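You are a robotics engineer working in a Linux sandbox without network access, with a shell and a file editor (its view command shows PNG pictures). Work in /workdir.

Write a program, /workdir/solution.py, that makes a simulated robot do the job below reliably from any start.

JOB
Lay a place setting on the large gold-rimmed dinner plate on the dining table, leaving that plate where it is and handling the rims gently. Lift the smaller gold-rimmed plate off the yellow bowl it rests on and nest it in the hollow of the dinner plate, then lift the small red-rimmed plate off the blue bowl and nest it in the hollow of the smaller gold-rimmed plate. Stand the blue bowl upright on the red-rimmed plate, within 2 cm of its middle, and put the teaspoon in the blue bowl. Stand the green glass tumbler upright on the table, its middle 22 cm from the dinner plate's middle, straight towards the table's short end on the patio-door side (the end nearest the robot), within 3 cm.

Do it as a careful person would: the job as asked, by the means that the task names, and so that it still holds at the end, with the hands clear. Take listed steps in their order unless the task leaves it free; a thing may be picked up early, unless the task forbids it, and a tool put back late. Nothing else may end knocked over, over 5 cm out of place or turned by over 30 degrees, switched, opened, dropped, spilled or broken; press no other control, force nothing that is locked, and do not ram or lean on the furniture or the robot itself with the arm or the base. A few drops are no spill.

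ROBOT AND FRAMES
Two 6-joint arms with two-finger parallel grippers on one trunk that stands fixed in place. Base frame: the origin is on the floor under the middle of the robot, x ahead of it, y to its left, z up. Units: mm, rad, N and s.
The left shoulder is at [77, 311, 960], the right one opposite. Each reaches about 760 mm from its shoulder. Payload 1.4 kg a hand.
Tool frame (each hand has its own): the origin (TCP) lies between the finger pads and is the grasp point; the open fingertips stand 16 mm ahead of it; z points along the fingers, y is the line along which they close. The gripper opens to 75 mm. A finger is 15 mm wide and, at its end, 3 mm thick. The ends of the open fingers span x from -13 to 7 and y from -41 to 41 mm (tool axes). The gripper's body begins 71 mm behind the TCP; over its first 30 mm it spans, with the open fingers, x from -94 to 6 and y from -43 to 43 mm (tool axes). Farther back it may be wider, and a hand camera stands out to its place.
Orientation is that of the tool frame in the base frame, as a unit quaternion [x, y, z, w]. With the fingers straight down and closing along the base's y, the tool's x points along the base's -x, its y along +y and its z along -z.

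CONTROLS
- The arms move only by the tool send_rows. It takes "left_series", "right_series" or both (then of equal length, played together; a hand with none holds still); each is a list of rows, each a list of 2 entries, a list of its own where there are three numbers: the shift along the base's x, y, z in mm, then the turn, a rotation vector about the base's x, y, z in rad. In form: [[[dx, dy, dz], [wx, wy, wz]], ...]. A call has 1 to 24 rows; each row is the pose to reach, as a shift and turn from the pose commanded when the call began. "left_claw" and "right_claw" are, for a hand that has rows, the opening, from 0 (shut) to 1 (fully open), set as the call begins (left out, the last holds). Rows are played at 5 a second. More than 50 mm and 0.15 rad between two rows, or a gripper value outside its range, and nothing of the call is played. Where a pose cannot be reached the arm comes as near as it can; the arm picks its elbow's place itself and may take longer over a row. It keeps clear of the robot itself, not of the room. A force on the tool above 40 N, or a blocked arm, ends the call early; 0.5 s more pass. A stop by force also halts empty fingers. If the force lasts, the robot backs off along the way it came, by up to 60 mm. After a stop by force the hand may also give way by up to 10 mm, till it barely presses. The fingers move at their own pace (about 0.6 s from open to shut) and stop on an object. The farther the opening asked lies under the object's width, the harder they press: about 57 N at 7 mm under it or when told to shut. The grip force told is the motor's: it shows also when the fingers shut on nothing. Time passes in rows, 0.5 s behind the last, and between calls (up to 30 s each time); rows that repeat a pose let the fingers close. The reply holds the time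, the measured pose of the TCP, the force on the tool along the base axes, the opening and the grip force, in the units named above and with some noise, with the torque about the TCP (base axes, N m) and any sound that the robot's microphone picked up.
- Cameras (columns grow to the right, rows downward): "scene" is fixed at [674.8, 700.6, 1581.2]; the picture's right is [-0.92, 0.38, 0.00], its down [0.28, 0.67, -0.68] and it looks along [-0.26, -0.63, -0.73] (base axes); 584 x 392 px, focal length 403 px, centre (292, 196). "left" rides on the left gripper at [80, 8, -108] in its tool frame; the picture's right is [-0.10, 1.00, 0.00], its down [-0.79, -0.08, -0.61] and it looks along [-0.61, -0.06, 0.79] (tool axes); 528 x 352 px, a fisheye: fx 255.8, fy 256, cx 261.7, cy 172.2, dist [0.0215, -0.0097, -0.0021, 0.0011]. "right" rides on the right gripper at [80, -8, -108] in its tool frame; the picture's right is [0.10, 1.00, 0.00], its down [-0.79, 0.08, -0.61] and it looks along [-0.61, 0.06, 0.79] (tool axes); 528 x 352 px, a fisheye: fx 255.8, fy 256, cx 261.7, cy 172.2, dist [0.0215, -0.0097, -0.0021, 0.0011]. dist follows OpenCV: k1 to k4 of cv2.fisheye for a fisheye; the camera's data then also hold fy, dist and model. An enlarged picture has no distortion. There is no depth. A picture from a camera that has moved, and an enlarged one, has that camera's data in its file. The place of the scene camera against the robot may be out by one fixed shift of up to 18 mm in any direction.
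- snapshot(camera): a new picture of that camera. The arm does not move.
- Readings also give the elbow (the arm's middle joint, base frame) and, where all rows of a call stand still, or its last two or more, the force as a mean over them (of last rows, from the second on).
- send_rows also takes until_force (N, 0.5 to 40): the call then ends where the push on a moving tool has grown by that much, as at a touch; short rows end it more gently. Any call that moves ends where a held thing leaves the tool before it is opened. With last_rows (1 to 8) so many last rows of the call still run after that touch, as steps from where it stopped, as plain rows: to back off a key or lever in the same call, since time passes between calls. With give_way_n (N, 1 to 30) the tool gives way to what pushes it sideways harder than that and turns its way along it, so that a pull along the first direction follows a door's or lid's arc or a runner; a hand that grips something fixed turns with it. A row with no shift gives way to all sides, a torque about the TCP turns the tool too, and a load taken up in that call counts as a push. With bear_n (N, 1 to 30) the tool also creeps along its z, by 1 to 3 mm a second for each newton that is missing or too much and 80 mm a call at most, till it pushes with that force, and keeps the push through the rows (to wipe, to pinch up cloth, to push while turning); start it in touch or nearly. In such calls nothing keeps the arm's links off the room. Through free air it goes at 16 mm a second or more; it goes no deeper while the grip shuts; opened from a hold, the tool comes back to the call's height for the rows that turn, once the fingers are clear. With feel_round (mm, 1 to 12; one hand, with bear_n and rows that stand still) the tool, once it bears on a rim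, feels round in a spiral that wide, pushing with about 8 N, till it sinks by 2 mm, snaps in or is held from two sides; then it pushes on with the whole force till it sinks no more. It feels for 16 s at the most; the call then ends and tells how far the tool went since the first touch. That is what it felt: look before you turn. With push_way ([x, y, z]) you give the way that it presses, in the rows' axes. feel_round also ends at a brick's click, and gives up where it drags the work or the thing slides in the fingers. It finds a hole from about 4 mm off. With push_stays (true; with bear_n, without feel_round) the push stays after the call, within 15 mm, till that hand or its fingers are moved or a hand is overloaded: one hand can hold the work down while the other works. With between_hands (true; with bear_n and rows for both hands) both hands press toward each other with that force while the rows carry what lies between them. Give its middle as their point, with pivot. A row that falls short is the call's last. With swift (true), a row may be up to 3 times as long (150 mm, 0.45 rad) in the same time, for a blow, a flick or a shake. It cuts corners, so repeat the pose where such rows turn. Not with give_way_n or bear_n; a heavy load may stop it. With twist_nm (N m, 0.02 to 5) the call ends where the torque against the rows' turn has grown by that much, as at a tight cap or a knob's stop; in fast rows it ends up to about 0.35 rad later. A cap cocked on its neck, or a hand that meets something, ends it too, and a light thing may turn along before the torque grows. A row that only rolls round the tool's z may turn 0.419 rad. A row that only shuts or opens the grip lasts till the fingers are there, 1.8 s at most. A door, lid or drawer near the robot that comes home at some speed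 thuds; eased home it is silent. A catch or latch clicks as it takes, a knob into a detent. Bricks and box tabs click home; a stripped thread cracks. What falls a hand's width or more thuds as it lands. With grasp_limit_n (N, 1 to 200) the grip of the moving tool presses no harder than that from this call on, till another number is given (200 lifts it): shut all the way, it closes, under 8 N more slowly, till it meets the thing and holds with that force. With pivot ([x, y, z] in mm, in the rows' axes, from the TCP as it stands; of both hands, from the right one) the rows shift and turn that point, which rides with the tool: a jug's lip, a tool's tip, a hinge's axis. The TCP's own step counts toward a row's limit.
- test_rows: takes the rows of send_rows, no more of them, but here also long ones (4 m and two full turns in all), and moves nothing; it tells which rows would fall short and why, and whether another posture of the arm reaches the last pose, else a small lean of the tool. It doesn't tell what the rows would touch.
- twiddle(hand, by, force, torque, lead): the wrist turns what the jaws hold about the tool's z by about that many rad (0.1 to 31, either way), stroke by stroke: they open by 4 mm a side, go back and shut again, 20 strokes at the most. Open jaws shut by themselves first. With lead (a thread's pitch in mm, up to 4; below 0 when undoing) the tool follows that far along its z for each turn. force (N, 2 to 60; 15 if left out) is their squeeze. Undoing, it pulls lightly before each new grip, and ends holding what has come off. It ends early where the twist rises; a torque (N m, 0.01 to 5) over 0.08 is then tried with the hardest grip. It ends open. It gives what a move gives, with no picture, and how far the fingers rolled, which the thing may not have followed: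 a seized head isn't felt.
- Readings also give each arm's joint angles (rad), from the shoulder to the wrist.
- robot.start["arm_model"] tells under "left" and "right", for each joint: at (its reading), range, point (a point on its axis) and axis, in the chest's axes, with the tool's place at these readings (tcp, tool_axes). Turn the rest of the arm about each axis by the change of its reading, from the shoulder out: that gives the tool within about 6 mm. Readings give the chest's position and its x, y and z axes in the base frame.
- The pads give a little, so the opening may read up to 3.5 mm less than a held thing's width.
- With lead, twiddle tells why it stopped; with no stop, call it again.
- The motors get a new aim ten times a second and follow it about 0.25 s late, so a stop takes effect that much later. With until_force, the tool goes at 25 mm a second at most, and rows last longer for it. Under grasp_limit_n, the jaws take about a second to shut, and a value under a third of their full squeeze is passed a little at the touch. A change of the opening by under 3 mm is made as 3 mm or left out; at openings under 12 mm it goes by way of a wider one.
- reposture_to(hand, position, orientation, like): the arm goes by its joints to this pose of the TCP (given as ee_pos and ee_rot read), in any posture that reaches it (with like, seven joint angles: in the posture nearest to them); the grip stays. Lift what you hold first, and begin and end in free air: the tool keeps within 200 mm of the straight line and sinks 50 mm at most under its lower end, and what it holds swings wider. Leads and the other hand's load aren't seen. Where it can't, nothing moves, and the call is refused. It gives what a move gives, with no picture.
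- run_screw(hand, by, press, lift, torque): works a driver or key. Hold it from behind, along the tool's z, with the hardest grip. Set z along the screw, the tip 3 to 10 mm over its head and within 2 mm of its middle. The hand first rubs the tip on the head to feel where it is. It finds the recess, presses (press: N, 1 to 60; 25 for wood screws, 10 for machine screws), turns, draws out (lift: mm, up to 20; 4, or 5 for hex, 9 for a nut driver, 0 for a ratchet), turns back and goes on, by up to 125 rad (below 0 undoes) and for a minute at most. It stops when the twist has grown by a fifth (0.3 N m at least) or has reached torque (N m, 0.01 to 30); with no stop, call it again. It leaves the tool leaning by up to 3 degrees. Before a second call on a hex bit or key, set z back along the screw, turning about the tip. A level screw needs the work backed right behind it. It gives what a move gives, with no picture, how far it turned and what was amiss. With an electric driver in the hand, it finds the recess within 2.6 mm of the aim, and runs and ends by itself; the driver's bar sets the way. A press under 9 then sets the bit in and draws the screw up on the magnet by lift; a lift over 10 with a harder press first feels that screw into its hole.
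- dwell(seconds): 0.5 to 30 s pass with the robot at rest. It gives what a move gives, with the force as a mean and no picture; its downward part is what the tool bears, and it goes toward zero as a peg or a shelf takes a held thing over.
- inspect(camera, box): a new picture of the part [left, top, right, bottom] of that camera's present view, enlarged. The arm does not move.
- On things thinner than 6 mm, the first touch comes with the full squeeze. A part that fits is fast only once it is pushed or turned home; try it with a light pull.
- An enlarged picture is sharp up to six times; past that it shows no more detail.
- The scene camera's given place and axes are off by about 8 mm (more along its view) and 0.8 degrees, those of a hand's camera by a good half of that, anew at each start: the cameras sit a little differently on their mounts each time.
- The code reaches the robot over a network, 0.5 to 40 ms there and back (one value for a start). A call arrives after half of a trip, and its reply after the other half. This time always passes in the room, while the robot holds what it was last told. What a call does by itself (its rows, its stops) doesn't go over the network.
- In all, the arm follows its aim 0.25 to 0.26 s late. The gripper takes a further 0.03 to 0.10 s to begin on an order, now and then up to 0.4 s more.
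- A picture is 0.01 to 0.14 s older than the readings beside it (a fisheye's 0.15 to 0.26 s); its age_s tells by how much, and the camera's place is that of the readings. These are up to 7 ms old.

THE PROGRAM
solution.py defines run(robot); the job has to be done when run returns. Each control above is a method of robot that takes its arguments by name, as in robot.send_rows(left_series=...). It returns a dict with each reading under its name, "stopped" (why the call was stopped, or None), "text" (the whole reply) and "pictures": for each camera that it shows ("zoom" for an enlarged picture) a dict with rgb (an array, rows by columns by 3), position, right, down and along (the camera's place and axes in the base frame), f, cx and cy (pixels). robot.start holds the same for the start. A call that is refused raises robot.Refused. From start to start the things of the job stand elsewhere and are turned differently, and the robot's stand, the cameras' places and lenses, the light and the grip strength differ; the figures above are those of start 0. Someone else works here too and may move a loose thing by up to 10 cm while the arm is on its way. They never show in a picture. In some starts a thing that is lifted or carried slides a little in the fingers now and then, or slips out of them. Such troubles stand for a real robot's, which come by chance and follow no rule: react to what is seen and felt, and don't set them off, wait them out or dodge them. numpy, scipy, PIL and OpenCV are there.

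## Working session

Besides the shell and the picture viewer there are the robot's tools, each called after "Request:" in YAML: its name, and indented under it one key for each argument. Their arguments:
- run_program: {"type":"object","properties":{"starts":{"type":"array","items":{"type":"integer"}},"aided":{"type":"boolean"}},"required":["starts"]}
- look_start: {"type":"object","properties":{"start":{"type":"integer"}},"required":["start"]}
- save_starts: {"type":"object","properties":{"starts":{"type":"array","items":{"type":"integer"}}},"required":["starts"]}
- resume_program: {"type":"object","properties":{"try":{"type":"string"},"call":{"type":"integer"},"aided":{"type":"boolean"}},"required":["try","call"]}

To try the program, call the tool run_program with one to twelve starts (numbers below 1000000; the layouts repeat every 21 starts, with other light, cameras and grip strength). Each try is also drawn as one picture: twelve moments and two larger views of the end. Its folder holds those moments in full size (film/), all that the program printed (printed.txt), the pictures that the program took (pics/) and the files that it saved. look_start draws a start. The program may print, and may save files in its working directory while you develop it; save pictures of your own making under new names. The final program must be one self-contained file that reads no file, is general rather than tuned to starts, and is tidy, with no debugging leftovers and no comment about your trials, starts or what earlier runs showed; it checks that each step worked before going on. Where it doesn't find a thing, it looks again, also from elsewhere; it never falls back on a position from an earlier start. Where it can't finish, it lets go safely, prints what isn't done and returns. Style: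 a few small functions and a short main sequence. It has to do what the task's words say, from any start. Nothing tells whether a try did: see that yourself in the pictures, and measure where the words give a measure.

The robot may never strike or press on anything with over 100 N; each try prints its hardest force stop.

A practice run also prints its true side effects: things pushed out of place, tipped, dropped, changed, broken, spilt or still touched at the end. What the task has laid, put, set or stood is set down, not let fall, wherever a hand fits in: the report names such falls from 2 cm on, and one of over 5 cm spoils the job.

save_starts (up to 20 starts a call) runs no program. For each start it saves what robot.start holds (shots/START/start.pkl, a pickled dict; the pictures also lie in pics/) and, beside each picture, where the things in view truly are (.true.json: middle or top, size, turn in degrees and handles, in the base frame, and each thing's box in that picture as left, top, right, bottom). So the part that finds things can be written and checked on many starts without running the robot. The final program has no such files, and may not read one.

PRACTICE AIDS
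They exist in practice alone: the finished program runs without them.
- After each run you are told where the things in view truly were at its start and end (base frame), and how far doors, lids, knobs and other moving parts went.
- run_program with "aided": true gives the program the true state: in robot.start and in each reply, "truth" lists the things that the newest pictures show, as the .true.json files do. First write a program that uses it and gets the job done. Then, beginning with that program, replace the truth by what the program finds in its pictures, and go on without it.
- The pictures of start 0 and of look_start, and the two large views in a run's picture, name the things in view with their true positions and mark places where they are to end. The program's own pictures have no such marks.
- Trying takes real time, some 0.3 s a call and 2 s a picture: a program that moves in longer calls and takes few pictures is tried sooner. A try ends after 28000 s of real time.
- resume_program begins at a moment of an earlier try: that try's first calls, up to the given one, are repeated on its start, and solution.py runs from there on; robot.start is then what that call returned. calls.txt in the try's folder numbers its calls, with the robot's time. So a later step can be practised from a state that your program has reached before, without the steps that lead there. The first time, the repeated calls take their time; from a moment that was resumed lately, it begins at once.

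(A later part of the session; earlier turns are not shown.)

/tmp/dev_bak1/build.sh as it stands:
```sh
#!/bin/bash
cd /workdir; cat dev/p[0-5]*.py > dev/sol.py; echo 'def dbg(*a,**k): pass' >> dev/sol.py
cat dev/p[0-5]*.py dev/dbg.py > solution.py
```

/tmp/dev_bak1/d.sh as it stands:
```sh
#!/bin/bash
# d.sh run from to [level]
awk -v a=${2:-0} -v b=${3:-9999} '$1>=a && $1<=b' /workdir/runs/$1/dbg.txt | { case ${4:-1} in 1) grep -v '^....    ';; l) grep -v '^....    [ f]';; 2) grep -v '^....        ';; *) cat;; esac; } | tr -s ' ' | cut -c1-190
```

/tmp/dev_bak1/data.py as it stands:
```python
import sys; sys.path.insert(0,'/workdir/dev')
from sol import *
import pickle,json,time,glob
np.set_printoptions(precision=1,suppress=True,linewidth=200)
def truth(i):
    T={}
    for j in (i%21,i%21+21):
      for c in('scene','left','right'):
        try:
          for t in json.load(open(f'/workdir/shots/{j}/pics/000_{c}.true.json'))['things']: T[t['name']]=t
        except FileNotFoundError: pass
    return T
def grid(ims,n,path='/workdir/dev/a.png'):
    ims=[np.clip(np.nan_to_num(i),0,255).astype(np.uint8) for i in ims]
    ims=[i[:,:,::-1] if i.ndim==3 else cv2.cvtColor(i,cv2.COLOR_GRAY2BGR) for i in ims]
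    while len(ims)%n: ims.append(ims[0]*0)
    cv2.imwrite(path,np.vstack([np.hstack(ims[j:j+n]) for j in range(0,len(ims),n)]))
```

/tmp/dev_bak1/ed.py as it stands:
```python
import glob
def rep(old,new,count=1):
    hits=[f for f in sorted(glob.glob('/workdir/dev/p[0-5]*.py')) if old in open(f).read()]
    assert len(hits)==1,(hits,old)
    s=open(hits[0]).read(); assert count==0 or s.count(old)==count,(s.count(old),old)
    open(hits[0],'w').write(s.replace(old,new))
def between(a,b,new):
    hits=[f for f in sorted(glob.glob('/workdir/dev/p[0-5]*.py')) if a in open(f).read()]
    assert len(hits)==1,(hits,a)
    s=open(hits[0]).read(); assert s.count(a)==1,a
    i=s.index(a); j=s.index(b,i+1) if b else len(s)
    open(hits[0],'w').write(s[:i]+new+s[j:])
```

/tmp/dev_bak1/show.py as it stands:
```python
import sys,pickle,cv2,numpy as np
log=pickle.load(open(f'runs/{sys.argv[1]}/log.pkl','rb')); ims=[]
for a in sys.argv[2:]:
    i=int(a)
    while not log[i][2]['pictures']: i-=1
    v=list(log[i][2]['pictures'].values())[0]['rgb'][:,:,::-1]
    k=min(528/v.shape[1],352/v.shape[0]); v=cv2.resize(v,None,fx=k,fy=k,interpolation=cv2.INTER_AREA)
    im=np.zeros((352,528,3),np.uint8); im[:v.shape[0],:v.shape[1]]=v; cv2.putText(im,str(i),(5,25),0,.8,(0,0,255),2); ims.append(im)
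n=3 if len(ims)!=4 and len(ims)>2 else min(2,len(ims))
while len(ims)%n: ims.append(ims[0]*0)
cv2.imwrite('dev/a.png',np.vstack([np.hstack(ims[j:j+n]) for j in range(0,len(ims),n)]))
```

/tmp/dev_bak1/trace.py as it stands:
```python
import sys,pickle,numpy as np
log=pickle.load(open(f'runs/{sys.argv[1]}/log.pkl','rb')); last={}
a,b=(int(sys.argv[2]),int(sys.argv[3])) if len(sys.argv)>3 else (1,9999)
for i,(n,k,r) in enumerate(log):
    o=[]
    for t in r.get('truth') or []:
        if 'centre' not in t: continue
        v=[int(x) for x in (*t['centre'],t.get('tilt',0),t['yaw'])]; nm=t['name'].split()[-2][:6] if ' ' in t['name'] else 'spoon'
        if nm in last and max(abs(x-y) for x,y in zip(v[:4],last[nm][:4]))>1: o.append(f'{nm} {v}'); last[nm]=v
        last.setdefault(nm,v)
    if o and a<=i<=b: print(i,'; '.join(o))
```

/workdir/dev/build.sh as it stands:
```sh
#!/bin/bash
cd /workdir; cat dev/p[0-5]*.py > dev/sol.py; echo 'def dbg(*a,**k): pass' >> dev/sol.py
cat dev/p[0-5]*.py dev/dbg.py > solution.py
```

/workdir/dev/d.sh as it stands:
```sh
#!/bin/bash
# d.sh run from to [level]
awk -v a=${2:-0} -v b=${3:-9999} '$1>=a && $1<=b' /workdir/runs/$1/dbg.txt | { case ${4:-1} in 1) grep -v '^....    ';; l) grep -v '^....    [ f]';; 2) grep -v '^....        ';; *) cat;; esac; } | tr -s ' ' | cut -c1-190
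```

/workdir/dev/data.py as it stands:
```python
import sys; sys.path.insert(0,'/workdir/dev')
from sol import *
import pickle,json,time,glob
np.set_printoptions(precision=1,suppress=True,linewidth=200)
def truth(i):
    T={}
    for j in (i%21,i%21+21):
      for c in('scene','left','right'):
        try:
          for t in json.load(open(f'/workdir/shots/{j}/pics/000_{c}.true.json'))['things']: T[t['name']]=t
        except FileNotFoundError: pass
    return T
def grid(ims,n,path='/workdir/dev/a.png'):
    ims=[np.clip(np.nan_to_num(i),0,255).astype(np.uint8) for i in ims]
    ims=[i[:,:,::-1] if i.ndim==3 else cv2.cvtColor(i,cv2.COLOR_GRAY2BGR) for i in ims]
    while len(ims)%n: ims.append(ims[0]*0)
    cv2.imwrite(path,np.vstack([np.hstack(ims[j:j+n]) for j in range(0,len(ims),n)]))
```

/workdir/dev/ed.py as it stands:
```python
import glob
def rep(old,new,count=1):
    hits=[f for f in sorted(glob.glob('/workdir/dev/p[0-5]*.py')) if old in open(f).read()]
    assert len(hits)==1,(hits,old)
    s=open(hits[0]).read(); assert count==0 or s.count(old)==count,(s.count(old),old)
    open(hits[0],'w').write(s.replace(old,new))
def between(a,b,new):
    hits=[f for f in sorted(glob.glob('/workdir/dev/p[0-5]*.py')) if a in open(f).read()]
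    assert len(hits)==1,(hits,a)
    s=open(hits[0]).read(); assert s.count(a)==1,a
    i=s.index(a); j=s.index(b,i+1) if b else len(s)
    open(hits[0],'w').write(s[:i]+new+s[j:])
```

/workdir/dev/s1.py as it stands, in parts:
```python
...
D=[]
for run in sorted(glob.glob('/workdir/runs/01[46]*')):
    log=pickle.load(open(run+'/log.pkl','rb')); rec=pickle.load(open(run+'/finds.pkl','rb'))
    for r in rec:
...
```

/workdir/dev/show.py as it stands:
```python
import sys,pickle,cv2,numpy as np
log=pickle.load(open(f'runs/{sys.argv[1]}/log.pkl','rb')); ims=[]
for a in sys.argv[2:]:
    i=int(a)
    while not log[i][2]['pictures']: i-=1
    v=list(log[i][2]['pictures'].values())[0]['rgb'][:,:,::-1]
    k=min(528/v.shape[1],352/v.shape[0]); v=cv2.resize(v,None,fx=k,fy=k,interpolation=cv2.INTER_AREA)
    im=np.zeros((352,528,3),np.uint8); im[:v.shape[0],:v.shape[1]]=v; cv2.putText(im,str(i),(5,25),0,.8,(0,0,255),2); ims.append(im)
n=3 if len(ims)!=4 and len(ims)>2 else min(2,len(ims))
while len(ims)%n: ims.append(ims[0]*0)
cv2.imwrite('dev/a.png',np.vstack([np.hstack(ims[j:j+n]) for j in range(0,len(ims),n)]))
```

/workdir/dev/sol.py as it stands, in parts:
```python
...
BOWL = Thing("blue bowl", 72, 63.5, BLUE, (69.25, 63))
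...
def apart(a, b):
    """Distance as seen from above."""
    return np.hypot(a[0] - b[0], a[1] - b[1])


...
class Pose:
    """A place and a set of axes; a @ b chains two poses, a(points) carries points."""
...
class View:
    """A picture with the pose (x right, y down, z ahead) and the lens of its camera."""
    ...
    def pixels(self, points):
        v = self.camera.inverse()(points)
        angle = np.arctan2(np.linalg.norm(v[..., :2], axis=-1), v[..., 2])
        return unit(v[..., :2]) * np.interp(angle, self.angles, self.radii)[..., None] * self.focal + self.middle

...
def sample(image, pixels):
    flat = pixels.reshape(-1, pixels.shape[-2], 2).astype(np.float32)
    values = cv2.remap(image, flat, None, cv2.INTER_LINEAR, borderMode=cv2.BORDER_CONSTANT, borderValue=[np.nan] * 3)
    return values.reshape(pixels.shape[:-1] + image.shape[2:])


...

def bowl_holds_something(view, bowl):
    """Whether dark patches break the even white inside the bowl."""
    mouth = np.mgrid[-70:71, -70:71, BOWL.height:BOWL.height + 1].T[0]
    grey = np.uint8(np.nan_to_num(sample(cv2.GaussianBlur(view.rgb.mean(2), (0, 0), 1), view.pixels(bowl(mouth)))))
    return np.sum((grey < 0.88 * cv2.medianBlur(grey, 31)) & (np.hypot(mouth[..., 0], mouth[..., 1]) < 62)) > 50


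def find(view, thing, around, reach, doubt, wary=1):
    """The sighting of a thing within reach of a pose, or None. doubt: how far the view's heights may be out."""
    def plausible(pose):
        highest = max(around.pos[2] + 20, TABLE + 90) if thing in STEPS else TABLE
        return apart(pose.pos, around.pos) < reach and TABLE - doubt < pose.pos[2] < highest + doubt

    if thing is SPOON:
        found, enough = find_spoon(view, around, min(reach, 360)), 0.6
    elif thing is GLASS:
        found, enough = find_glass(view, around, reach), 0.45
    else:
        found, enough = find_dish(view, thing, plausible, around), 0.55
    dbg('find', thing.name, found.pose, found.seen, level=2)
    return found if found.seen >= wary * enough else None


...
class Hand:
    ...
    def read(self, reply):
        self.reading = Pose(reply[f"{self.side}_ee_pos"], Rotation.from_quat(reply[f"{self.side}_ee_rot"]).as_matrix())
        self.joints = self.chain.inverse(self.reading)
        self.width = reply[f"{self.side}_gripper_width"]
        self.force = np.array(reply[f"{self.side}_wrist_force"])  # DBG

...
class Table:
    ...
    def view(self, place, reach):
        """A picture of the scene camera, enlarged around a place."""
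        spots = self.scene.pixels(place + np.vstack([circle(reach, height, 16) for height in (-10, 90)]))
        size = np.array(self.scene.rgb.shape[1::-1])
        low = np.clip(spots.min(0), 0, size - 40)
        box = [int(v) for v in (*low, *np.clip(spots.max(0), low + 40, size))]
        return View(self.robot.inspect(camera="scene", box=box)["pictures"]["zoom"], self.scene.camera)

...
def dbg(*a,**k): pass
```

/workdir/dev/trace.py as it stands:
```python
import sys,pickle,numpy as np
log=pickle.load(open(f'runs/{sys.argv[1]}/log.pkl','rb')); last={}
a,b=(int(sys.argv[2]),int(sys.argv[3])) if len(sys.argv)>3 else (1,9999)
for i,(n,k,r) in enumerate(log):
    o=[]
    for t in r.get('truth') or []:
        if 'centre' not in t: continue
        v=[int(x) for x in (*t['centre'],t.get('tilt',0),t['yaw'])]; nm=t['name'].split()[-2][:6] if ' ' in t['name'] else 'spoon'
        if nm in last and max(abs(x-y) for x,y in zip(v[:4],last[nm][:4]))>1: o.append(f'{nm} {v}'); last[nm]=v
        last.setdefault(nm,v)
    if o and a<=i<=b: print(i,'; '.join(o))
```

Request:
run_program:
  starts: [51,9,65,71,74,79]
  aided: true

```text
start 51: the program ran to its end; ended at 405 s after 278 calls; force stops 0; side effects: side plate was dropped, not set down; holiday side plate was let fall 9 cm into its place; picture: runs/017_start51/film.png
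truly, at the start (base frame, mm): gold rimmed dessert plate middle [530.0, 320.0, 859.0], turned -180.0 degrees; gold rimmed dinner plate middle [602.0, 65.0, 781.0], turned 180.0 degrees; holiday side plate middle [530.0, -209.0, 834.0], turned -180.0 degrees; blue cereal bowl middle [530.0, -210.0, 802.0], turned -180.0 degrees; green juice tumbler middle [291.0, -156.0, 813.0], turned 178.0 degrees; teaspoon middle [301.0, 320.0, 773.0], turned 120.0 degrees; pewter centerpiece dish middle [520.0, 750.0, 810.0], turned -180.0 degrees; yellow latte bowl middle [530.0, 320.0, 810.0], turned -180.0 degrees
truly, at the end (base frame, mm): gold rimmed dessert plate middle [635.0, 65.0, 782.0], turned 170.0 degrees; gold rimmed dinner plate middle [643.0, 66.0, 781.0], turned -179.0 degrees; holiday side plate middle [635.0, 57.0, 786.0], turned -180.0 degrees; blue cereal bowl middle [529.0, -209.0, 802.0], turned -179.0 degrees; green juice tumbler middle [291.0, -156.0, 813.0], turned 178.0 degrees; teaspoon middle [301.0, 320.0, 773.0], turned 120.0 degrees
Setback with the smaller gold-rimmed plate: test drop
Setback with the smaller gold-rimmed plate: the smaller gold-rimmed plate is not in the fingers
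Setback with the red-rimmed plate: test drop
Setback with the red-rimmed plate: the red-rimmed plate is not in the fingers
Setback with the blue bowl: there is no room to move the blue bowl
Setback with the blue bowl: there is no room to move the blue bowl
Setback with the blue bowl: there is no room to move the blue bowl
Setback with the blue bowl: there is no room to move the blue bowl
Setback with the blue bowl: there is no room to move the blue bowl
Giving up: the blue bowl would not go to its place.
Not in place: blue bowl, teaspoon, green tumbler.

start 9: the program ran to its end; ended at 443 s after 329 calls; force stops 0; side effects: china plate was dropped, not set down; side plate was dropped, not set down; gold rimmed dessert plate was let fall 6 cm into its place; holiday side plate was let fall 6 cm into its place; picture: runs/017_start9/film.png
truly, at the start (base frame, mm): gold rimmed dessert plate middle [530.0, 320.0, 859.0], turned -180.0 degrees; gold rimmed dinner plate middle [602.0, 65.0, 781.0], turned 180.0 degrees; holiday side plate middle [530.0, -209.0, 834.0], turned -180.0 degrees; blue cereal bowl middle [530.0, -210.0, 802.0], turned -180.0 degrees; green juice tumbler middle [291.0, -156.0, 813.0], turned 178.0 degrees; teaspoon middle [301.0, 320.0, 773.0], turned 120.0 degrees; pewter centerpiece dish middle [520.0, 750.0, 810.0], turned -180.0 degrees; yellow latte bowl middle [530.0, 320.0, 810.0], turned -180.0 degrees
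truly, at the end (base frame, mm): gold rimmed dessert plate middle [618.0, 57.0, 782.0], turned 147.0 degrees; gold rimmed dinner plate middle [630.0, 56.0, 781.0], turned -176.0 degrees; holiday side plate middle [610.0, 54.0, 786.0], turned 167.0 degrees; blue cereal bowl middle [601.0, 50.0, 814.0], turned 178.0 degrees; green juice tumbler middle [630.0, -162.0, 813.0], turned 165.0 degrees; teaspoon middle [619.0, 28.0, 823.0], turned 129.0 degrees; yellow latte bowl middle [530.0, 320.0, 810.0], turned -180.0 degrees
Setback with the smaller gold-rimmed plate: test drop
Setback with the smaller gold-rimmed plate: the smaller gold-rimmed plate is not in the fingers
Setback with the red-rimmed plate: stopped in row 2 (right hand): the held thing left the tool; the commanded pose is now the measured one
Setback with the red-rimmed plate: the red-rimmed plate is not in the fingers
Setback with the red-rimmed plate: the red-rimmed plate is not in the fingers
The place is laid.

start 65: the program ran to its end; ended at 469 s after 400 calls; force stops 0; side effects: juice tumbler tipped; picture: runs/017_start65/film.png
truly, at the start (base frame, mm): gold rimmed dessert plate middle [530.0, 220.0, 859.0], turned -180.0 degrees; gold rimmed dinner plate middle [582.0, -58.0, 781.0], turned 180.0 degrees; holiday side plate middle [530.0, -309.0, 834.0], turned -180.0 degrees; blue cereal bowl middle [530.0, -310.0, 802.0], turned -180.0 degrees; green juice tumbler middle [286.0, -63.0, 813.0], turned 25.0 degrees; teaspoon middle [345.0, 115.0, 773.0], turned 100.0 degrees; yellow latte bowl middle [530.0, 220.0, 810.0], turned -180.0 degrees; pewter centerpiece dish middle [520.0, 650.0, 810.0], turned -180.0 degrees; red ceramic tree middle [830.0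, 250.0, 880.0], turned -180.0 degrees
truly, at the end (base frame, mm): gold rimmed dessert plate middle [604.0, -62.0, 782.0], turned 152.0 degrees; gold rimmed dinner plate middle [610.0, -64.0, 781.0], turned 171.0 degrees; holiday side plate middle [602.0, -61.0, 785.0], turned -174.0 degrees; blue cereal bowl middle [600.0, -63.0, 813.0], turned -180.0 degrees; green juice tumbler middle [473.0, -613.0, 33.0], turned 50.0 degrees; teaspoon middle [618.0, -77.0, 820.0], turned 140.0 degrees; yellow latte bowl middle [530.0, 220.0, 810.0], turned 180.0 degrees; pewter centerpiece dish middle [520.0, 650.0, 810.0], turned -180.0 degrees
Setback with the smaller gold-rimmed plate: stopped in row 6 (left hand): the held thing left the tool; the commanded pose is now the measured one
Setback with the red-rimmed plate: stopped in row 5 (right hand): the held thing left the tool; the commanded pose is now the measured one
Giving up: the green tumbler is nowhere to be seen.
Not in place: green tumbler.

start 71: the program ran to its end; ended at 396 s after 313 calls; force stops 0; side effects: side plate was dropped, not set down; holiday side plate was let fall 11 cm into its place; picture: runs/017_start71/film.png
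truly, at the start (base frame, mm): gold rimmed dessert plate middle [530.0, 270.0, 859.0], turned -180.0 degrees; gold rimmed dinner plate middle [544.0, -14.0, 781.0], turned 180.0 degrees; holiday side plate middle [530.0, -259.0, 834.0], turned -180.0 degrees; blue cereal bowl middle [530.0, -260.0, 802.0], turned -180.0 degrees; green juice tumbler middle [349.0, -168.0, 813.0], turned 118.0 degrees; teaspoon middle [379.0, 226.0, 773.0], turned -123.0 degrees; yellow latte bowl middle [530.0, 270.0, 810.0], turned -180.0 degrees; pewter centerpiece dish middle [520.0, 700.0, 810.0], turned -180.0 degrees; red ceramic tree middle [830.0, 300.0, 880.0], turned -180.0 degrees
truly, at the end (base frame, mm): gold rimmed dessert plate middle [588.0, -44.0, 785.0], turned 138.0 degrees; gold rimmed dinner plate middle [563.0, -30.0, 781.0], turned 173.0 degrees; holiday side plate middle [579.0, -36.0, 788.0], turned -155.0 degrees; blue cereal bowl middle [583.0, -35.0, 816.0], turned 179.0 degrees; green juice tumbler middle [568.0, -246.0, 813.0], turned 114.0 degrees; teaspoon middle [376.0, 229.0, 773.0], turned -125.0 degrees; yellow latte bowl middle [530.0, 270.0, 810.0], turned 180.0 degrees
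Setback with the smaller gold-rimmed plate: stopped in row 4 (left hand): the held thing left the tool; the commanded pose is now the measured one
Setback with the red-rimmed plate: test drop
Setback with the red-rimmed plate: the red-rimmed plate is not in the fingers
Setback with the teaspoon: stopped in row 5 (left hand): the held thing left the tool; the commanded pose is now the measured one
The place is laid.

start 74: the program ran to its end; ended at 112 s after 79 calls; force stops 0; side effects: gold rimmed dessert plate was let fall 5 cm into its place; picture: runs/017_start74/film.png
truly, at the start (base frame, mm): gold rimmed dessert plate middle [480.0, 270.0, 859.0], turned -180.0 degrees; gold rimmed dinner plate middle [465.0, -24.0, 781.0], turned 180.0 degrees; holiday side plate middle [480.0, -259.0, 834.0], turned -180.0 degrees; blue cereal bowl middle [480.0, -260.0, 802.0], turned -180.0 degrees; green juice tumbler middle [273.0, -225.0, 813.0], turned -106.0 degrees; teaspoon middle [285.0, 280.0, 773.0], turned -97.0 degrees; yellow latte bowl middle [480.0, 270.0, 810.0], turned -180.0 degrees; red ceramic tree middle [780.0, 300.0, 880.0], turned -180.0 degrees; pewter centerpiece dish middle [470.0, 700.0, 810.0], turned -180.0 degrees
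truly, at the end (base frame, mm): gold rimmed dessert plate middle [447.0, -25.0, 783.0], turned 161.0 degrees; gold rimmed dinner plate middle [465.0, -24.0, 781.0], turned -180.0 degrees; holiday side plate middle [480.0, -259.0, 834.0], turned -180.0 degrees; blue cereal bowl middle [480.0, -260.0, 802.0], turned -180.0 degrees; green juice tumbler middle [273.0, -225.0, 813.0], turned -106.0 degrees; teaspoon middle [285.0, 280.0, 773.0], turned -97.0 degrees; yellow latte bowl middle [480.0, 270.0, 810.0], turned -180.0 degrees
Setback with the smaller gold-rimmed plate: stopped in row 5 (left hand): the held thing left the tool; the commanded pose is now the measured one
Giving up: stopped in row 1 (left hand): the held thing left the tool; the commanded pose is now the measured one.
Not in place: smaller gold-rimmed plate, red-rimmed plate, blue bowl, teaspoon, green tumbler.

start 79: the program ran to its end; ended at 576 s after 393 calls; force stops 0; side effects: side plate was dropped, not set down; holiday side plate was let fall 5 cm into its place; picture: runs/017_start79/film.png
truly, at the start (base frame, mm): gold rimmed dessert plate middle [480.0, 270.0, 859.0], turned -180.0 degrees; gold rimmed dinner plate middle [520.0, 19.0, 781.0], turned 180.0 degrees; holiday side plate middle [480.0, -259.0, 834.0], turned -180.0 degrees; blue cereal bowl middle [480.0, -260.0, 802.0], turned -180.0 degrees; green juice tumbler middle [251.0, -88.0, 813.0], turned 100.0 degrees; teaspoon middle [313.0, 228.0, 773.0], turned -85.0 degrees; pewter centerpiece dish middle [470.0, 700.0, 810.0], turned -180.0 degrees; yellow latte bowl middle [480.0, 270.0, 810.0], turned -180.0 degrees
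truly, at the end (base frame, mm): gold rimmed dessert plate middle [568.0, 6.0, 785.0], turned 176.0 degrees; gold rimmed dinner plate middle [540.0, 12.0, 781.0], turned -175.0 degrees; holiday side plate middle [558.0, -9.0, 790.0], turned 179.0 degrees; blue cereal bowl middle [554.0, -8.0, 817.0], turned -169.0 degrees; green juice tumbler middle [544.0, -189.0, 813.0], turned 99.0 degrees; dining table top [740.0, 775.0, 770.0], turned -180.0 degrees; teaspoon middle [576.0, -6.0, 825.0], turned -169.0 degrees
Setback with the smaller gold-rimmed plate: test drop
Setback with the red-rimmed plate: test drop
Setback with the red-rimmed plate: the red-rimmed plate is not in the fingers
The place is laid.
```

```bash
cd /workdir && bash dev/build.sh; bash dev/d.sh 017_start65 270 345 1 | grep -A14 "PLAN green" | head -30; echo; bash dev/d.sh 017_start71 0 400 1 | grep -A9 "PLAN teasp" | head -14; python3 dev/trace.py 017_start65 280 400
```

```text
341 PLAN green tumbler right 5.00 [(50, 60), (50, 60)] 800.08

239 PLAN teaspoon left 46.79 [(57, 80), (0, 41)] 898.16
250 at spoon [ 379 226 773 0 -123] tip [349.4 225.6 772.3] pitch 79.67 w 28.20 F [-0.7 0.6 4.4]
253 shut spoon [ 378 227 773 0 -123] tip [348. 226.9 772.5] pitch 79.74 w 7.50 F [2.9 0.3 2.5]
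254 !! stopped in row 5 (left hand): the held thing left the tool; the commanded pose is now the measured one ['stopped in row 5 (left hand): the held thing left the tool; the commanded pose
254 SETBACK stopped in row 5 (left hand): the held thing left the tool; the commanded pose is now the measured one
266 PLAN green tumbler right 3.00 [(0, 70), (0, 70)] 800.65
274 at tumbler [ 349 -168 813 0 118] tip [ 334. -158.3 812.8] pitch 69.98 w 75.00 F [-0.4 1. 1.8]
277 shut tumbler [ 349 -170 813 0 117] tip [ 333.2 -159.4 807.6] pitch 71.16 w 52.20 F [-4.4 -0.3 3.9]
279 lift tumbler [ 348 -171 844 1 116] tip [ 331.9 -158.5 839.8] pitch 71.25 w 52.20 F [-0.1 -1.4 -4.1]
281 over tumbler [ 566 -248 850 1 116] tip [ 548.2 -242.1 845.8] pitch 70.04 w 52.20 F [-9.9 -1.2 -2.4]
306 spoon [343, 111, 773, 0, 100]
309 spoon [344, 107, 894, 0, 99]
311 spoon [622, -82, 892, 39, 140]
313 spoon [622, -81, 890, 38, 140]
315 spoon [622, -82, 858, 40, 140]
317 spoon [620, -81, 851, 39, 140]
318 spoon [622, -82, 851, 40, 140]
319 spoon [620, -81, 844, 39, 140]
321 spoon [622, -80, 839, 39, 140]
322 spoon [620, -80, 831, 39, 140]
324 spoon [618, -77, 820, 34, 140]
350 juice [284, -62, 813, 0, 26]
353 juice [276, -67, 837, 2, 28]
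354 juice [280, -65, 844, 2, 27]
356 juice [607, -284, 844, 3, 28]
359 juice [606, -284, 838, 3, 27]
361 juice [604, -284, 839, 3, 27]
363 juice [574, -486, 384, 111, 36]
364 juice [474, -612, 33, 88, 52]
```

```bash
cd /workdir && bash dev/d.sh 017_start65 341 367 3 | cut -c1-130; python3 dev/show.py 017_start71 260 259; cp dev/a.png dev/b.png; python3 dev/show.py 017_start65 357 372; python3 -c "
import cv2,numpy as np; cv2.imwrite('dev/a.png',np.vstack([cv2.imread('dev/a.png'),cv2.imread('dev/b.png')]))"; bash dev/d.sh 017_start71 245 262 3 | cut -c1-130
```

```text
341 find green tumbler [270.7 -55.5 769.6]/[-0. -0.] 0.95
341 PLAN green tumbler right 5.00 [(50, 60), (50, 60)] 800.08
344 find green tumbler [276.3 -43.2 771.8]/[ 0. -0.] 0.86
344 learn right miss [ -5.6 -12.3 -2.2] [-0. -0.] seen 0.86 sd [33.7 42.5 44. ] chi 2.58
344 errors [-10.6 6.7 -0.7] [-0.4 -1.1 0.9 1.3 -0.1 -5.1]
345 go [ 1.2 -1.4 5.6] [-0.9 -1.1 -0.7] [-2. -4.5 -1.2] 74.60
346 go [ 0.9 0.9 -0.2] [-0.3 -0.4 -0.2] [ 0. -1.3 -1.9] 74.60
347 find green tumbler [293.8 -55.6 769.6]/[-0. -0.] 0.26
348 find green tumbler [283.8 -55.7 769.1]/[-0. -0.] 0.21
349 go [-1.2 -0.1 -0.6] [-0.1 -0.1 0. ] [-0.5 -0.5 1.2] 74.60
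350 at tumbler [286 -63 813 1 25] tip [277.6 -48.6 814.9] pitch 59.93 w 74.60 F [-0.5 -0.5 1.2]
353 shut tumbler [283 -61 813 1 28] tip [278.7 -45.8 811.8] pitch 59.36 w 51.80 F [-2.4 -2.4 4.9]
354 go [4.8 3.6 8.3] [-0.2 -2. -0.6] [-0.3 0. -4.6] 51.80
355 go [0.5 1.1 1.7] [ 0.1 -0.5 -0.2] [-1.7 -2.1 -3.4] 51.80
356 lift tumbler [280 -65 844 2 27] tip [275.8 -49.8 842.9] pitch 60.35 w 51.80 F [-1.7 -2.1 -3.4]
357 go [ 1.1 0.6 -1.4] [ 0.6 -1.2 -0.4] [ 6.7 -0.1 -0.5] 51.80
358 over tumbler [ 607 -284 844 3 28] tip [ 601. -273.4 845.9] pitch 61.24 w 51.80 F [ 6.7 -0.1 -0.5]
359 find dinner plate [596.7 -59.5 770. ]/[0. 0.1] 0.89
360 go [ 1.8 0.2 -0.9] [ 0.6 -1.4 -0.1] [ 4.1 -0.3 -1.2] 51.80
361 low tumbler [ 606 -284 838 3 27] tip [ 600.3 -273.1 839.4] pitch 61.33 w 51.80 F [ 4.1 -0.3 -1.2]
362 go [ 1.5 -0.2 -4.9] [ 0.1 -0.8 -0. ] [-1.1 0.2 -0.5] 51.80
363 touch tumbler [ 604 -284 839 3 27] tip [ 598.6 -272.9 840.2] pitch 61.86 w 51.80 F [-1.1 0.2 -0.5]
365 !! None ['heard: thud']
365 go [ 0.8 -0.1 4.4] [-0.7 -1.1 -0.8] [-1. 1.1 -2.1] 74.90
366 out tumbler [ 474 -612 33 88 51] tip [ 576.5 -300.2 905.3] pitch 61.28 w 74.90 F [-1. 1.1 -2.1]
245 go [ 1.6 -0.4 1.7] [ 0.1 -0.3 -0.1] [ 0.1 -0.3 1.4] 28.20
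246 go [0.3 0.2 0.9] [-0.2 -0. 0.2] [-0.8 0.7 -1.9] 28.20
247 go [-0.6 -0.3 -1.1] [-0.3 0.2 0.2] [-0.3 0.6 1.9] 28.20
248 go [ 0.6 -0.7 -1.1] [-0.2 0. -0. ] [-0.2 0.3 2.3] 28.20
249 go [ 0.7 -0.3 -5. ] [-0.2 0. 0.1] [-0.7 0.6 4.4] 28.20
250 at spoon [ 379 226 773 0 -123] tip [349.4 225.6 772.3] pitch 79.67 w 28.20 F [-0.7 0.6 4.4]
253 shut spoon [ 378 227 773 0 -123] tip [348. 226.9 772.5] pitch 79.74 w 7.50 F [2.9 0.3 2.5]
254 !! stopped in row 5 (left hand): the held thing left the tool; the commanded pose is now the measured one ['stopped in row 5 (
254 SETBACK stopped in row 5 (left hand): the held thing left the tool; the commanded pose is now the measured one
256 go [0.6 0. 1.6] [-0. -0.3 -0.2] [ 0.4 0.6 -2.1] 20.10
257 go [ 0.8 -0.3 1.2] [ 0. -0.3 -0. ] [-0.9 1.7 -3.3] 20.10
260 find blue bowl [564.4 -26.9 786.1]/[-1.5 0.7] 1.00
262 find green tumbler [ 326.5 -157.5 769.1]/[-0. 0.] 0.97
```

View /workdir/dev/a.png

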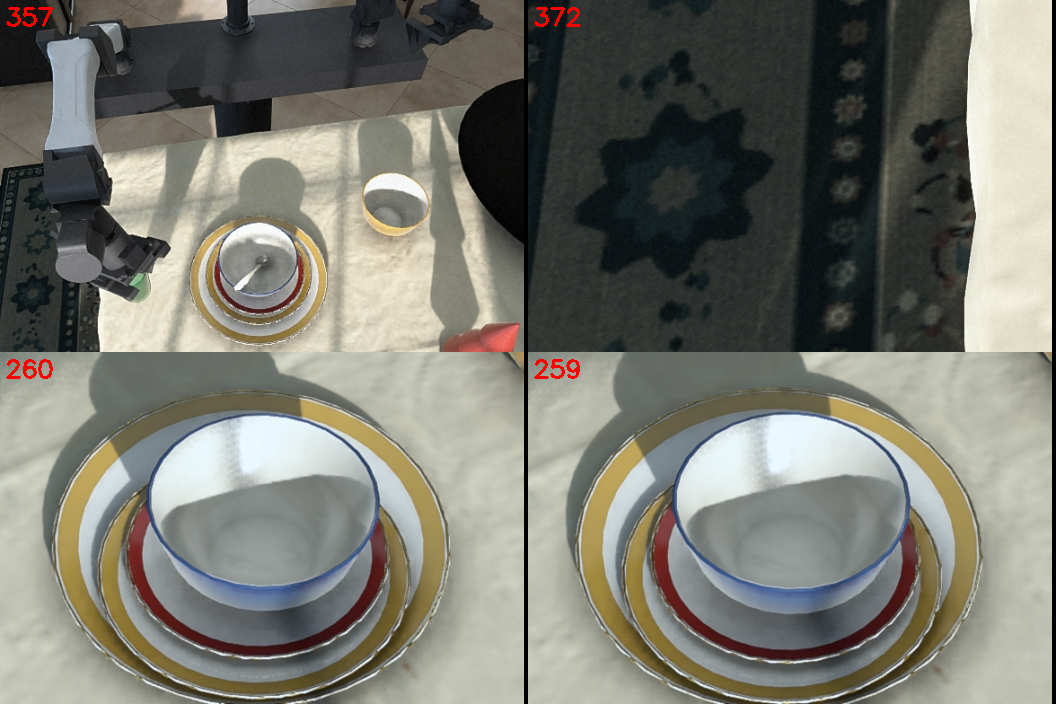

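```bash
cd /workdir && cat > dev/sinks.py <<'E'
import sys,glob,re
for run in sorted(sum((glob.glob('runs/'+a+'*') for a in sys.argv[1:]),[])):
    L=open(run+'/dbg.txt').read().split('\n'); seq=[]; o=[]
    for l in L:
        m=re.match(r'\s*\d+\s+go \[\s*(\S+)\s+(\S+)\s+([-\d.]+)',l)
        if m: seq.append(round(-float(m[3]))); continue
        m=re.match(r'\s*\d+ (at|touch|shut|lift) (spoon|tumbler) (\[(.*?)\] )?tip \[(.*?)\] pitch (\S+) w (\S+)',l)
        if m:
            if (m[1],m[2]) in (('at','spoon'),('touch','spoon'),('touch','tumbler')): o.append(f"| {m[1]} {m[2][0]} {','.join(map(str,seq[-8:]))}"+(f" z{m[5].split()[2]} p{float(m[6]):.0f}" if m[1]=='at' else f" z{m[4].split()[2]}" if m[4] else ''))
            elif m[2]=='spoon': o.append('w%.1f'%float(m[7]))
        seq=[]
    print(run[5:].replace('start',''),*o)
E
python3 dev/sinks.py 014 015_start56 016 017
```

```text
014_0 | at s -1,-1,0,4,8 z771.9 p70 w10.8 w0.0 | at s 1,1,1,1,4,8 z770.3 p70 w8.1 w7.8 | touch s -1,2,7 z846 | touch t 0,1,2,-2,1,1,5 z813
014_20 | at s 0,0,0,-1,2,6 z771.9 p70 w10.1 w7.7 | touch s 3,3,5 z847 | touch t -1,1,3,-4,0,1,5 z813
014_4 | at s -2,0,-2,0,3,4,7 z775.9 p80 w8.1 w8.0 | touch s -1,1,-1,-2,2,4 z825 | touch t 1,-1,2,4,1,2,4,8 z813
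014_43 | at s 0,-2,0,4,8 z774.1 p60 w8.6 w7.8 | touch s 0,-1,-1,-2,-1,2 z827 | touch t 0,-2,3,2,2,3,4,8 z813
014_45 | at s 0,-1,0,4,8 z770.8 p90 w11.7 w7.7 | touch s 0,0,0,-1,0,2 z826 | touch t 0,1,0,0,0,1,1,5 z813
014_48 | at s -1,-1,1,2,6 z771.8 p90 w11.2 w7.3 | touch s 0,-2,1,4,2,2 z826 | touch t 0,0,0,1,0,0,1,5 z813
014_49 | at s -1,-2,0,2,2,3,7 z771.4 p80 w7.4 w7.0 | touch s -4,0,1,-1,-4,-2 z827 | touch t -1,-4,-2,-5,1,1,4,8 z813
014_51 | at s -1,0,0,2,6 z772.4 p90 w9.7 w7.9 | touch s 0,-1,-1,0,1,3 z826 | touch t 0,2,0,4,4,4,5 z819
014_52 | at s -1,1,4,8 z775.4 p80 w8.6 w8.3 | touch s -2,-1,0,3,1,5 z825 | touch t 2,2,2,2,2,2,3,6 z813
014_54 | at s 0,-1,0,1,4,8 z769.3 p89 w10.3 w7.6 | touch s -1,-2,0,0,-1,3 z825 | touch t 0,-1,0,0,0,0,4,8 z813
015_56 | at s 0,0,1,5 z771.9 p90 w7.1 | at s 0,0,2,6 z772.3 p90 w7.4 | at s 1,0,0,4,8 z771.4 p90 w7.7 w7.7
016_65 | at s 0,0,1,4,8 z772.4 p80 w6.9 w6.9 | touch s -5,-1,3,-1,-1,0 z828 | touch t 0,1,4,2,3,1,3,6 z813
016_68 | at s 0,0,1,5 z771.4 p90 w7.9 w7.9 | touch s -3,-1,0,0,0,3 z826 | touch t -1,0,-1,1,-1,0,2,6 z813
016_71 | at s -2,-2,0,1,5 z771. p80 w6.9 w6.9 | touch s 1,0,-1,1,-1,1 z830 | touch t 1,1,2,4,1,2,5 z813
016_74 | at s -1,-1,0,0,3,6 z768.7 p90 w7.6 w7.6 | touch s -2,0,2,0,2,4 z827 | touch t -1,3,6 z813
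016_76 | at s -1,1,-1,-1,1,5 z771.9 p59 w7.7 w7.7 | touch s -1,0,-1,-1,-1,0 z825 | touch t 0,0,-1,0,2,1,4,7 z813
016_77 | at s 0,0,1,4,8 z772. p80 w7.4 w7.4 | touch s -1,3,4,-3,3,7 z831 | touch t 4,8 z814
016_78 | at s 1,0,0,1,5 z770.9 p70 w8.0 w8.0 | touch s 0,-1,-1,-2,1,4 z826 | touch t -1,-1,-1,-2,-1,2,6 z813
016_79 | at s 0,1,0,3,7 z771.1 p79 w7.6 w7.6 | touch s -2,4,3,4,8 z841 | touch t -2,4,4,5 z829
016_80 | at s 0,0,0,0,3,6 z772. p70 w7.7 w7.7 | touch s 1,1,-3,1,1,5 z831 | touch t 0,2,1,2,2,5 z813
016_81 | at s 0,-1,-1,1,5 z767.8 p89 w7.5 w7.5 | touch s -2,-3,-4,1,0,1 z827 | touch t -2,3,5 z824
016_82 | at s 0,-1,0,4,8 z770.6 p90 w7.6 w7.6 | touch s 2,3,3,1,2,2 z826 | touch t -1,1,2,1,0,-1,3,6 z813
016_9 | at s -1,0,1,1,2,6 z769.5 p89 w7.6 w7.6 | touch s 0,3,-1,2,-2,2 z830 | touch t -3,-2,-2,-2,-1,2,6 z813
017_51
017_65 | at s -1,-1,0,2,6 z773.4 p80 w6.9 w6.9 | touch s -3,1,-1,1,1,-2 z831 | touch t 5 z839
017_71 | at s -2,-1,1,1,5 z772.3 p80 w7.5 | touch t 1,3,1,2,3,2,2,5 z814
017_74
017_79 | at s 0,-1,1,4,8 z770.9 p90 w7.6 w7.6 | touch s -1,-3,-1,1,3,2 z832 | touch t 0,1,-1,-1,0,1,3,7 z813
017_9 | at s 1,0,0,-1,1,5 z764.7 p89 w7.6 w7.6 | touch s 1,0,0,1,2,2 z827 | touch t -2,0,2,3,7 z819
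```

```bash
cd /workdir && cat > dev/repick.py <<'E'
import sys,pickle,re,glob,numpy as np
for run in sorted(glob.glob('runs/'+sys.argv[1]+'*')):
    log=pickle.load(open(run+'/log.pkl','rb')); print('==',run)
    def T(i,key):
        t={}
        for n,k,r in log[:i]: t.update({x['name']:x for x in r.get('truth') or [] if 'centre' in x})
        return [x for n,x in t.items() if key in n][0]
    seen=set(); on=False
    for l in open(run+'/dbg.txt'):
        i=int(l[:4]) if l[:4].strip().isdigit() else 0
        m=re.match(r'\s*\d+ PLAN (\w+).*(left|right) (.*)',l)
        if m:
            key={'smaller':'dessert','red':'side'}.get(m[1]); on=key and key in seen; seen.add(key)
            if on:
                a=T(i,key); d=np.array(T(i,'dinner')['centre']); b=np.array(T(i,'dinner' if key=='dessert' else 'dessert')['centre']); a0=np.array(a['centre'])
                print('\n',i,key,np.int64(a['centre']-b*[1,1,0]-[0,0,770]),'tilt',int(a['tilt']),m[2][0],m[3][:-7],end='')
        m=re.match(r'\s*\d+ touched (.*)',l)
        if m and on: print(' touched',m[1],end='')
        m=re.match(r'\s*\d+ (at|shut|lift|out) (\w+).* w ([\d.]+)',l)
        if m and on: print(' |',m[1],'din',np.int64(T(i,'dinner')['centre']-d)[:2],*(['pl',np.int64(T(i,key)['centre']-a0)] if m[1] in('at','shut') else []),m[3] if m[1] in('shut','lift') else '',end='')
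    print()
E
python3 dev/repick.py 017 | tr -s ' ' | grep .
```

```text
== runs/017_start51
 83 dessert [-21 -7 14] tilt 1 l 81.09 [(20, 23), (20, 22)] | at din [7 2] pl [7 1 0] | shut din [7 2] pl [7 2 0] 0.00
 117 dessert [-21 -7 14] tilt 1 l 22.72 [(20, 23), (20, 22)] touched 1.75 grasp 6.28 | at din [0 0] pl [0 0 0] | shut din [2 0] pl [ 2 -1 4] 9.70 | lift din [3 7] 8.60 | out din [33 -1] 
 215 side [-15 -13 18] tilt 3 l 34.06 [(-21, 23), (-20, 22)] touched 4.01 grasp -3.61 | at din [0 0] pl [15 5 -2] | shut din [0 0] pl [15 5 -2] 0.00
== runs/017_start65
 78 dessert [-23 -1 14] tilt 1 r 84.74 [(-10, 28), (-20, 27)] | at din [ 1 -1] pl [1 0 0] | shut din [4 1] pl [4 2 5] 10.60 | lift din [ 5 -5] 9.60 | out din [26 -7] 
 171 side [-27 -95 28] tilt 0 r 7.67 [(10, 22), (20, 22)] | at din [0 0] pl [0 0 0] | shut din [0 0] pl [3 0 3] 2.60 | lift din [0 0] 2.60 | out din [0 0] 
== runs/017_start71
 68 dessert [-18 13 14] tilt 1 r 58.41 [(-10, 23), (-20, 22)] | at din [2 0] pl [2 0 0] | shut din [5 1] pl [5 0 7] 9.60 | lift din [5 0] 8.70 | out din [ 17 -15] 
 160 side [-9 9 16] tilt 1 l 56.83 [(-40, 23), (-50, 22)] touched -1.91 grasp -4.52 | at din [1 0] pl [ 12 -14 2] | shut din [1 0] pl [ 12 -14 2] 0.00
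== runs/017_start74
== runs/017_start79
 110 dessert [-23 -1 14] tilt 1 r 46.75 [(-10, 23), (-10, 22)] touched -11.16 grasp -3.04 | at din [0 0] pl [ 8 0 -1] | shut din [0 0] pl [8 0 3] 8.40 | lift din [-2 9] 11.00 | out din [19 -8] 
 211 side [-10 -15 17] tilt 3 l 48.58 [(-21, 23), (-20, 22)] touched -1.82 grasp -4.14 | at din [0 0] pl [22 -4 3] | shut din [0 0] pl [22 -4 3] 0.00
== runs/017_start9
 71 dessert [-26 0 14] tilt 2 l 56.53 [(20, 23), (20, 22)] | at din [6 1] pl [6 1 0] | shut din [7 1] pl [20 3 -2] 0.00
 132 side [-18 -8 18] tilt 3 l 39.48 [(-31, 23), (-20, 22)] touched -0.13 grasp -4.24 | at din [ 20 -10] pl [ 21 -11 0] | shut din [ 20 -10] pl [ 21 -11 0] 0.00
 163 side [-17 -8 18] tilt 3 l 49.67 [(20, 25), (20, 22)] touched 6.36 grasp -4.69 | at din [0 0] pl [ 2 0 -1] | shut din [0 0] pl [ 2 0 -1] 0.00
```

```bash
cd /workdir/dev && python3 - <<'E'
from ed import *
between('def bowl_holds_something','def find(view','''def bowl_mouth(view, bowl):
    """What shows through the bowl's mouth: log brightness on a grid of millimetres, 0 at the median and outside."""
    mouth = np.mgrid[-64:65, -64:65, BOWL.height:BOWL.height + 1].T[0]
    light = np.log(sample(cv2.GaussianBlur(view.rgb.mean(2), (0, 0), 1), view.pixels(bowl(mouth))) + 10)
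    return np.nan_to_num(light - np.nanmedian(light)) * (np.hypot(mouth[..., 0], mouth[..., 1]) < 64)


def changed_area(before, after):
    """How many cells have become clearly brighter or darker than they and their neighbours were."""
    after = after - np.median(after - before)
    return np.sum((after > cv2.dilate(before, None) + 0.1) | (after < cv2.erode(before, None) - 0.1))


''')
E
bash build.sh; cat > s5.py <<'E'
from data import *
for run in sorted(glob.glob('/workdir/runs/01[46]*')):
    log=pickle.load(open(run+'/log.pkl','rb')); rec=pickle.load(open(run+'/finds.pkl','rb')); M=[]
    for r in rec:
        if r['thing']!='blue bowl' or not r['found']: continue
        p=Pose(*r['found'][0]); name,pic=list(log[r['i']][2]['pictures'].items())[0]
        if name!='zoom' or r['reach']>40 or apart(p.pos,r['where']['dinner plate'][0])>30: continue
        T={}
        for n,k,x in log[:r['i']+1]: T.update({t['name']:t for t in x.get('truth') or [] if 'centre' in t})
        z=T['teaspoon']['centre'][2]
        if z<780 or z<830: M.append((z>780,bowl_mouth(View(pic,Pose(*r['cam'])),p)))
    print(run[-7:],[(int(s),int(changed_area(M[0][1],m))) for s,m in M[1:]],end='; ')
E
python3 s5.py; cd ..; grep -h "shut \(dessert\|side\)" runs/01[46]_*/dbg.txt | sed 's/.* w \([0-9.]*\) .*/\1/' | sort -n | uniq -c | tr -s '\n ' ' '
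```

```text
_start0 [(0, 0), (0, 0), (0, 0), (0, 0), (0, 0), (1, 2487), (1, 2536)]; start20 [(0, 0), (0, 0), (1, 3383), (1, 3343)]; _start4 [(0, 0), (0, 0), (1, 1112), (1, 1114)]; start43 [(0, 0), (0, 0), (1, 2906), (1, 2909)]; start45 [(0, 0), (0, 0), (1, 1540), (1, 1550)]; start48 [(0, 0), (0, 0), (1, 1379), (1, 1463)]; start49 [(0, 0), (0, 0), (1, 1990), (1, 1989)]; start51 [(0, 0), (0, 0), (0, 0), (0, 0), (1, 3280), (1, 3275)]; start52 [(0, 0), (0, 0), (1, 1406), (1, 1404)]; start54 [(0, 0), (0, 0), (1, 2252), (1, 2286)]; start65 [(0, 0), (0, 0), (1, 2559), (1, 2558)]; start68 [(0, 3860), (0, 3840), (1, 6016), (1, 6017)]; start71 [(0, 0), (0, 0), (1, 2318), (1, 2316)]; start74 [(0, 0), (0, 0), (1, 1886), (1, 1901)]; start76 [(0, 0), (0, 0), (1, 2578), (1, 2571)]; start77 [(0, 0), (0, 0), (1, 1818), (1, 1819)]; start78 [(0, 0), (0, 0), (1, 3344), (1, 3328)]; start79 [(0, 0), (0, 0), (1, 1258), (1, 1261)]; start80 [(0, 0), (0, 0), (1, 2602), (1, 2598)]; start81 [(0, 0), (0, 0), (1, 808), (1, 796)]; start82 [(0, 0), (0, 0), (1, 2136), (1, 2129)]; _start9 [(0, 0), (0, 0), (1, 1296), (1, 1291)];  2 2.40 3 2.50 3 2.60 8 2.70 2 2.80 13 2.90 1 3.00 1 3.30 2 3.40 2 3.50 1 3.60 1 3.80 2 4.00 2 4.20 1 4.30 
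```

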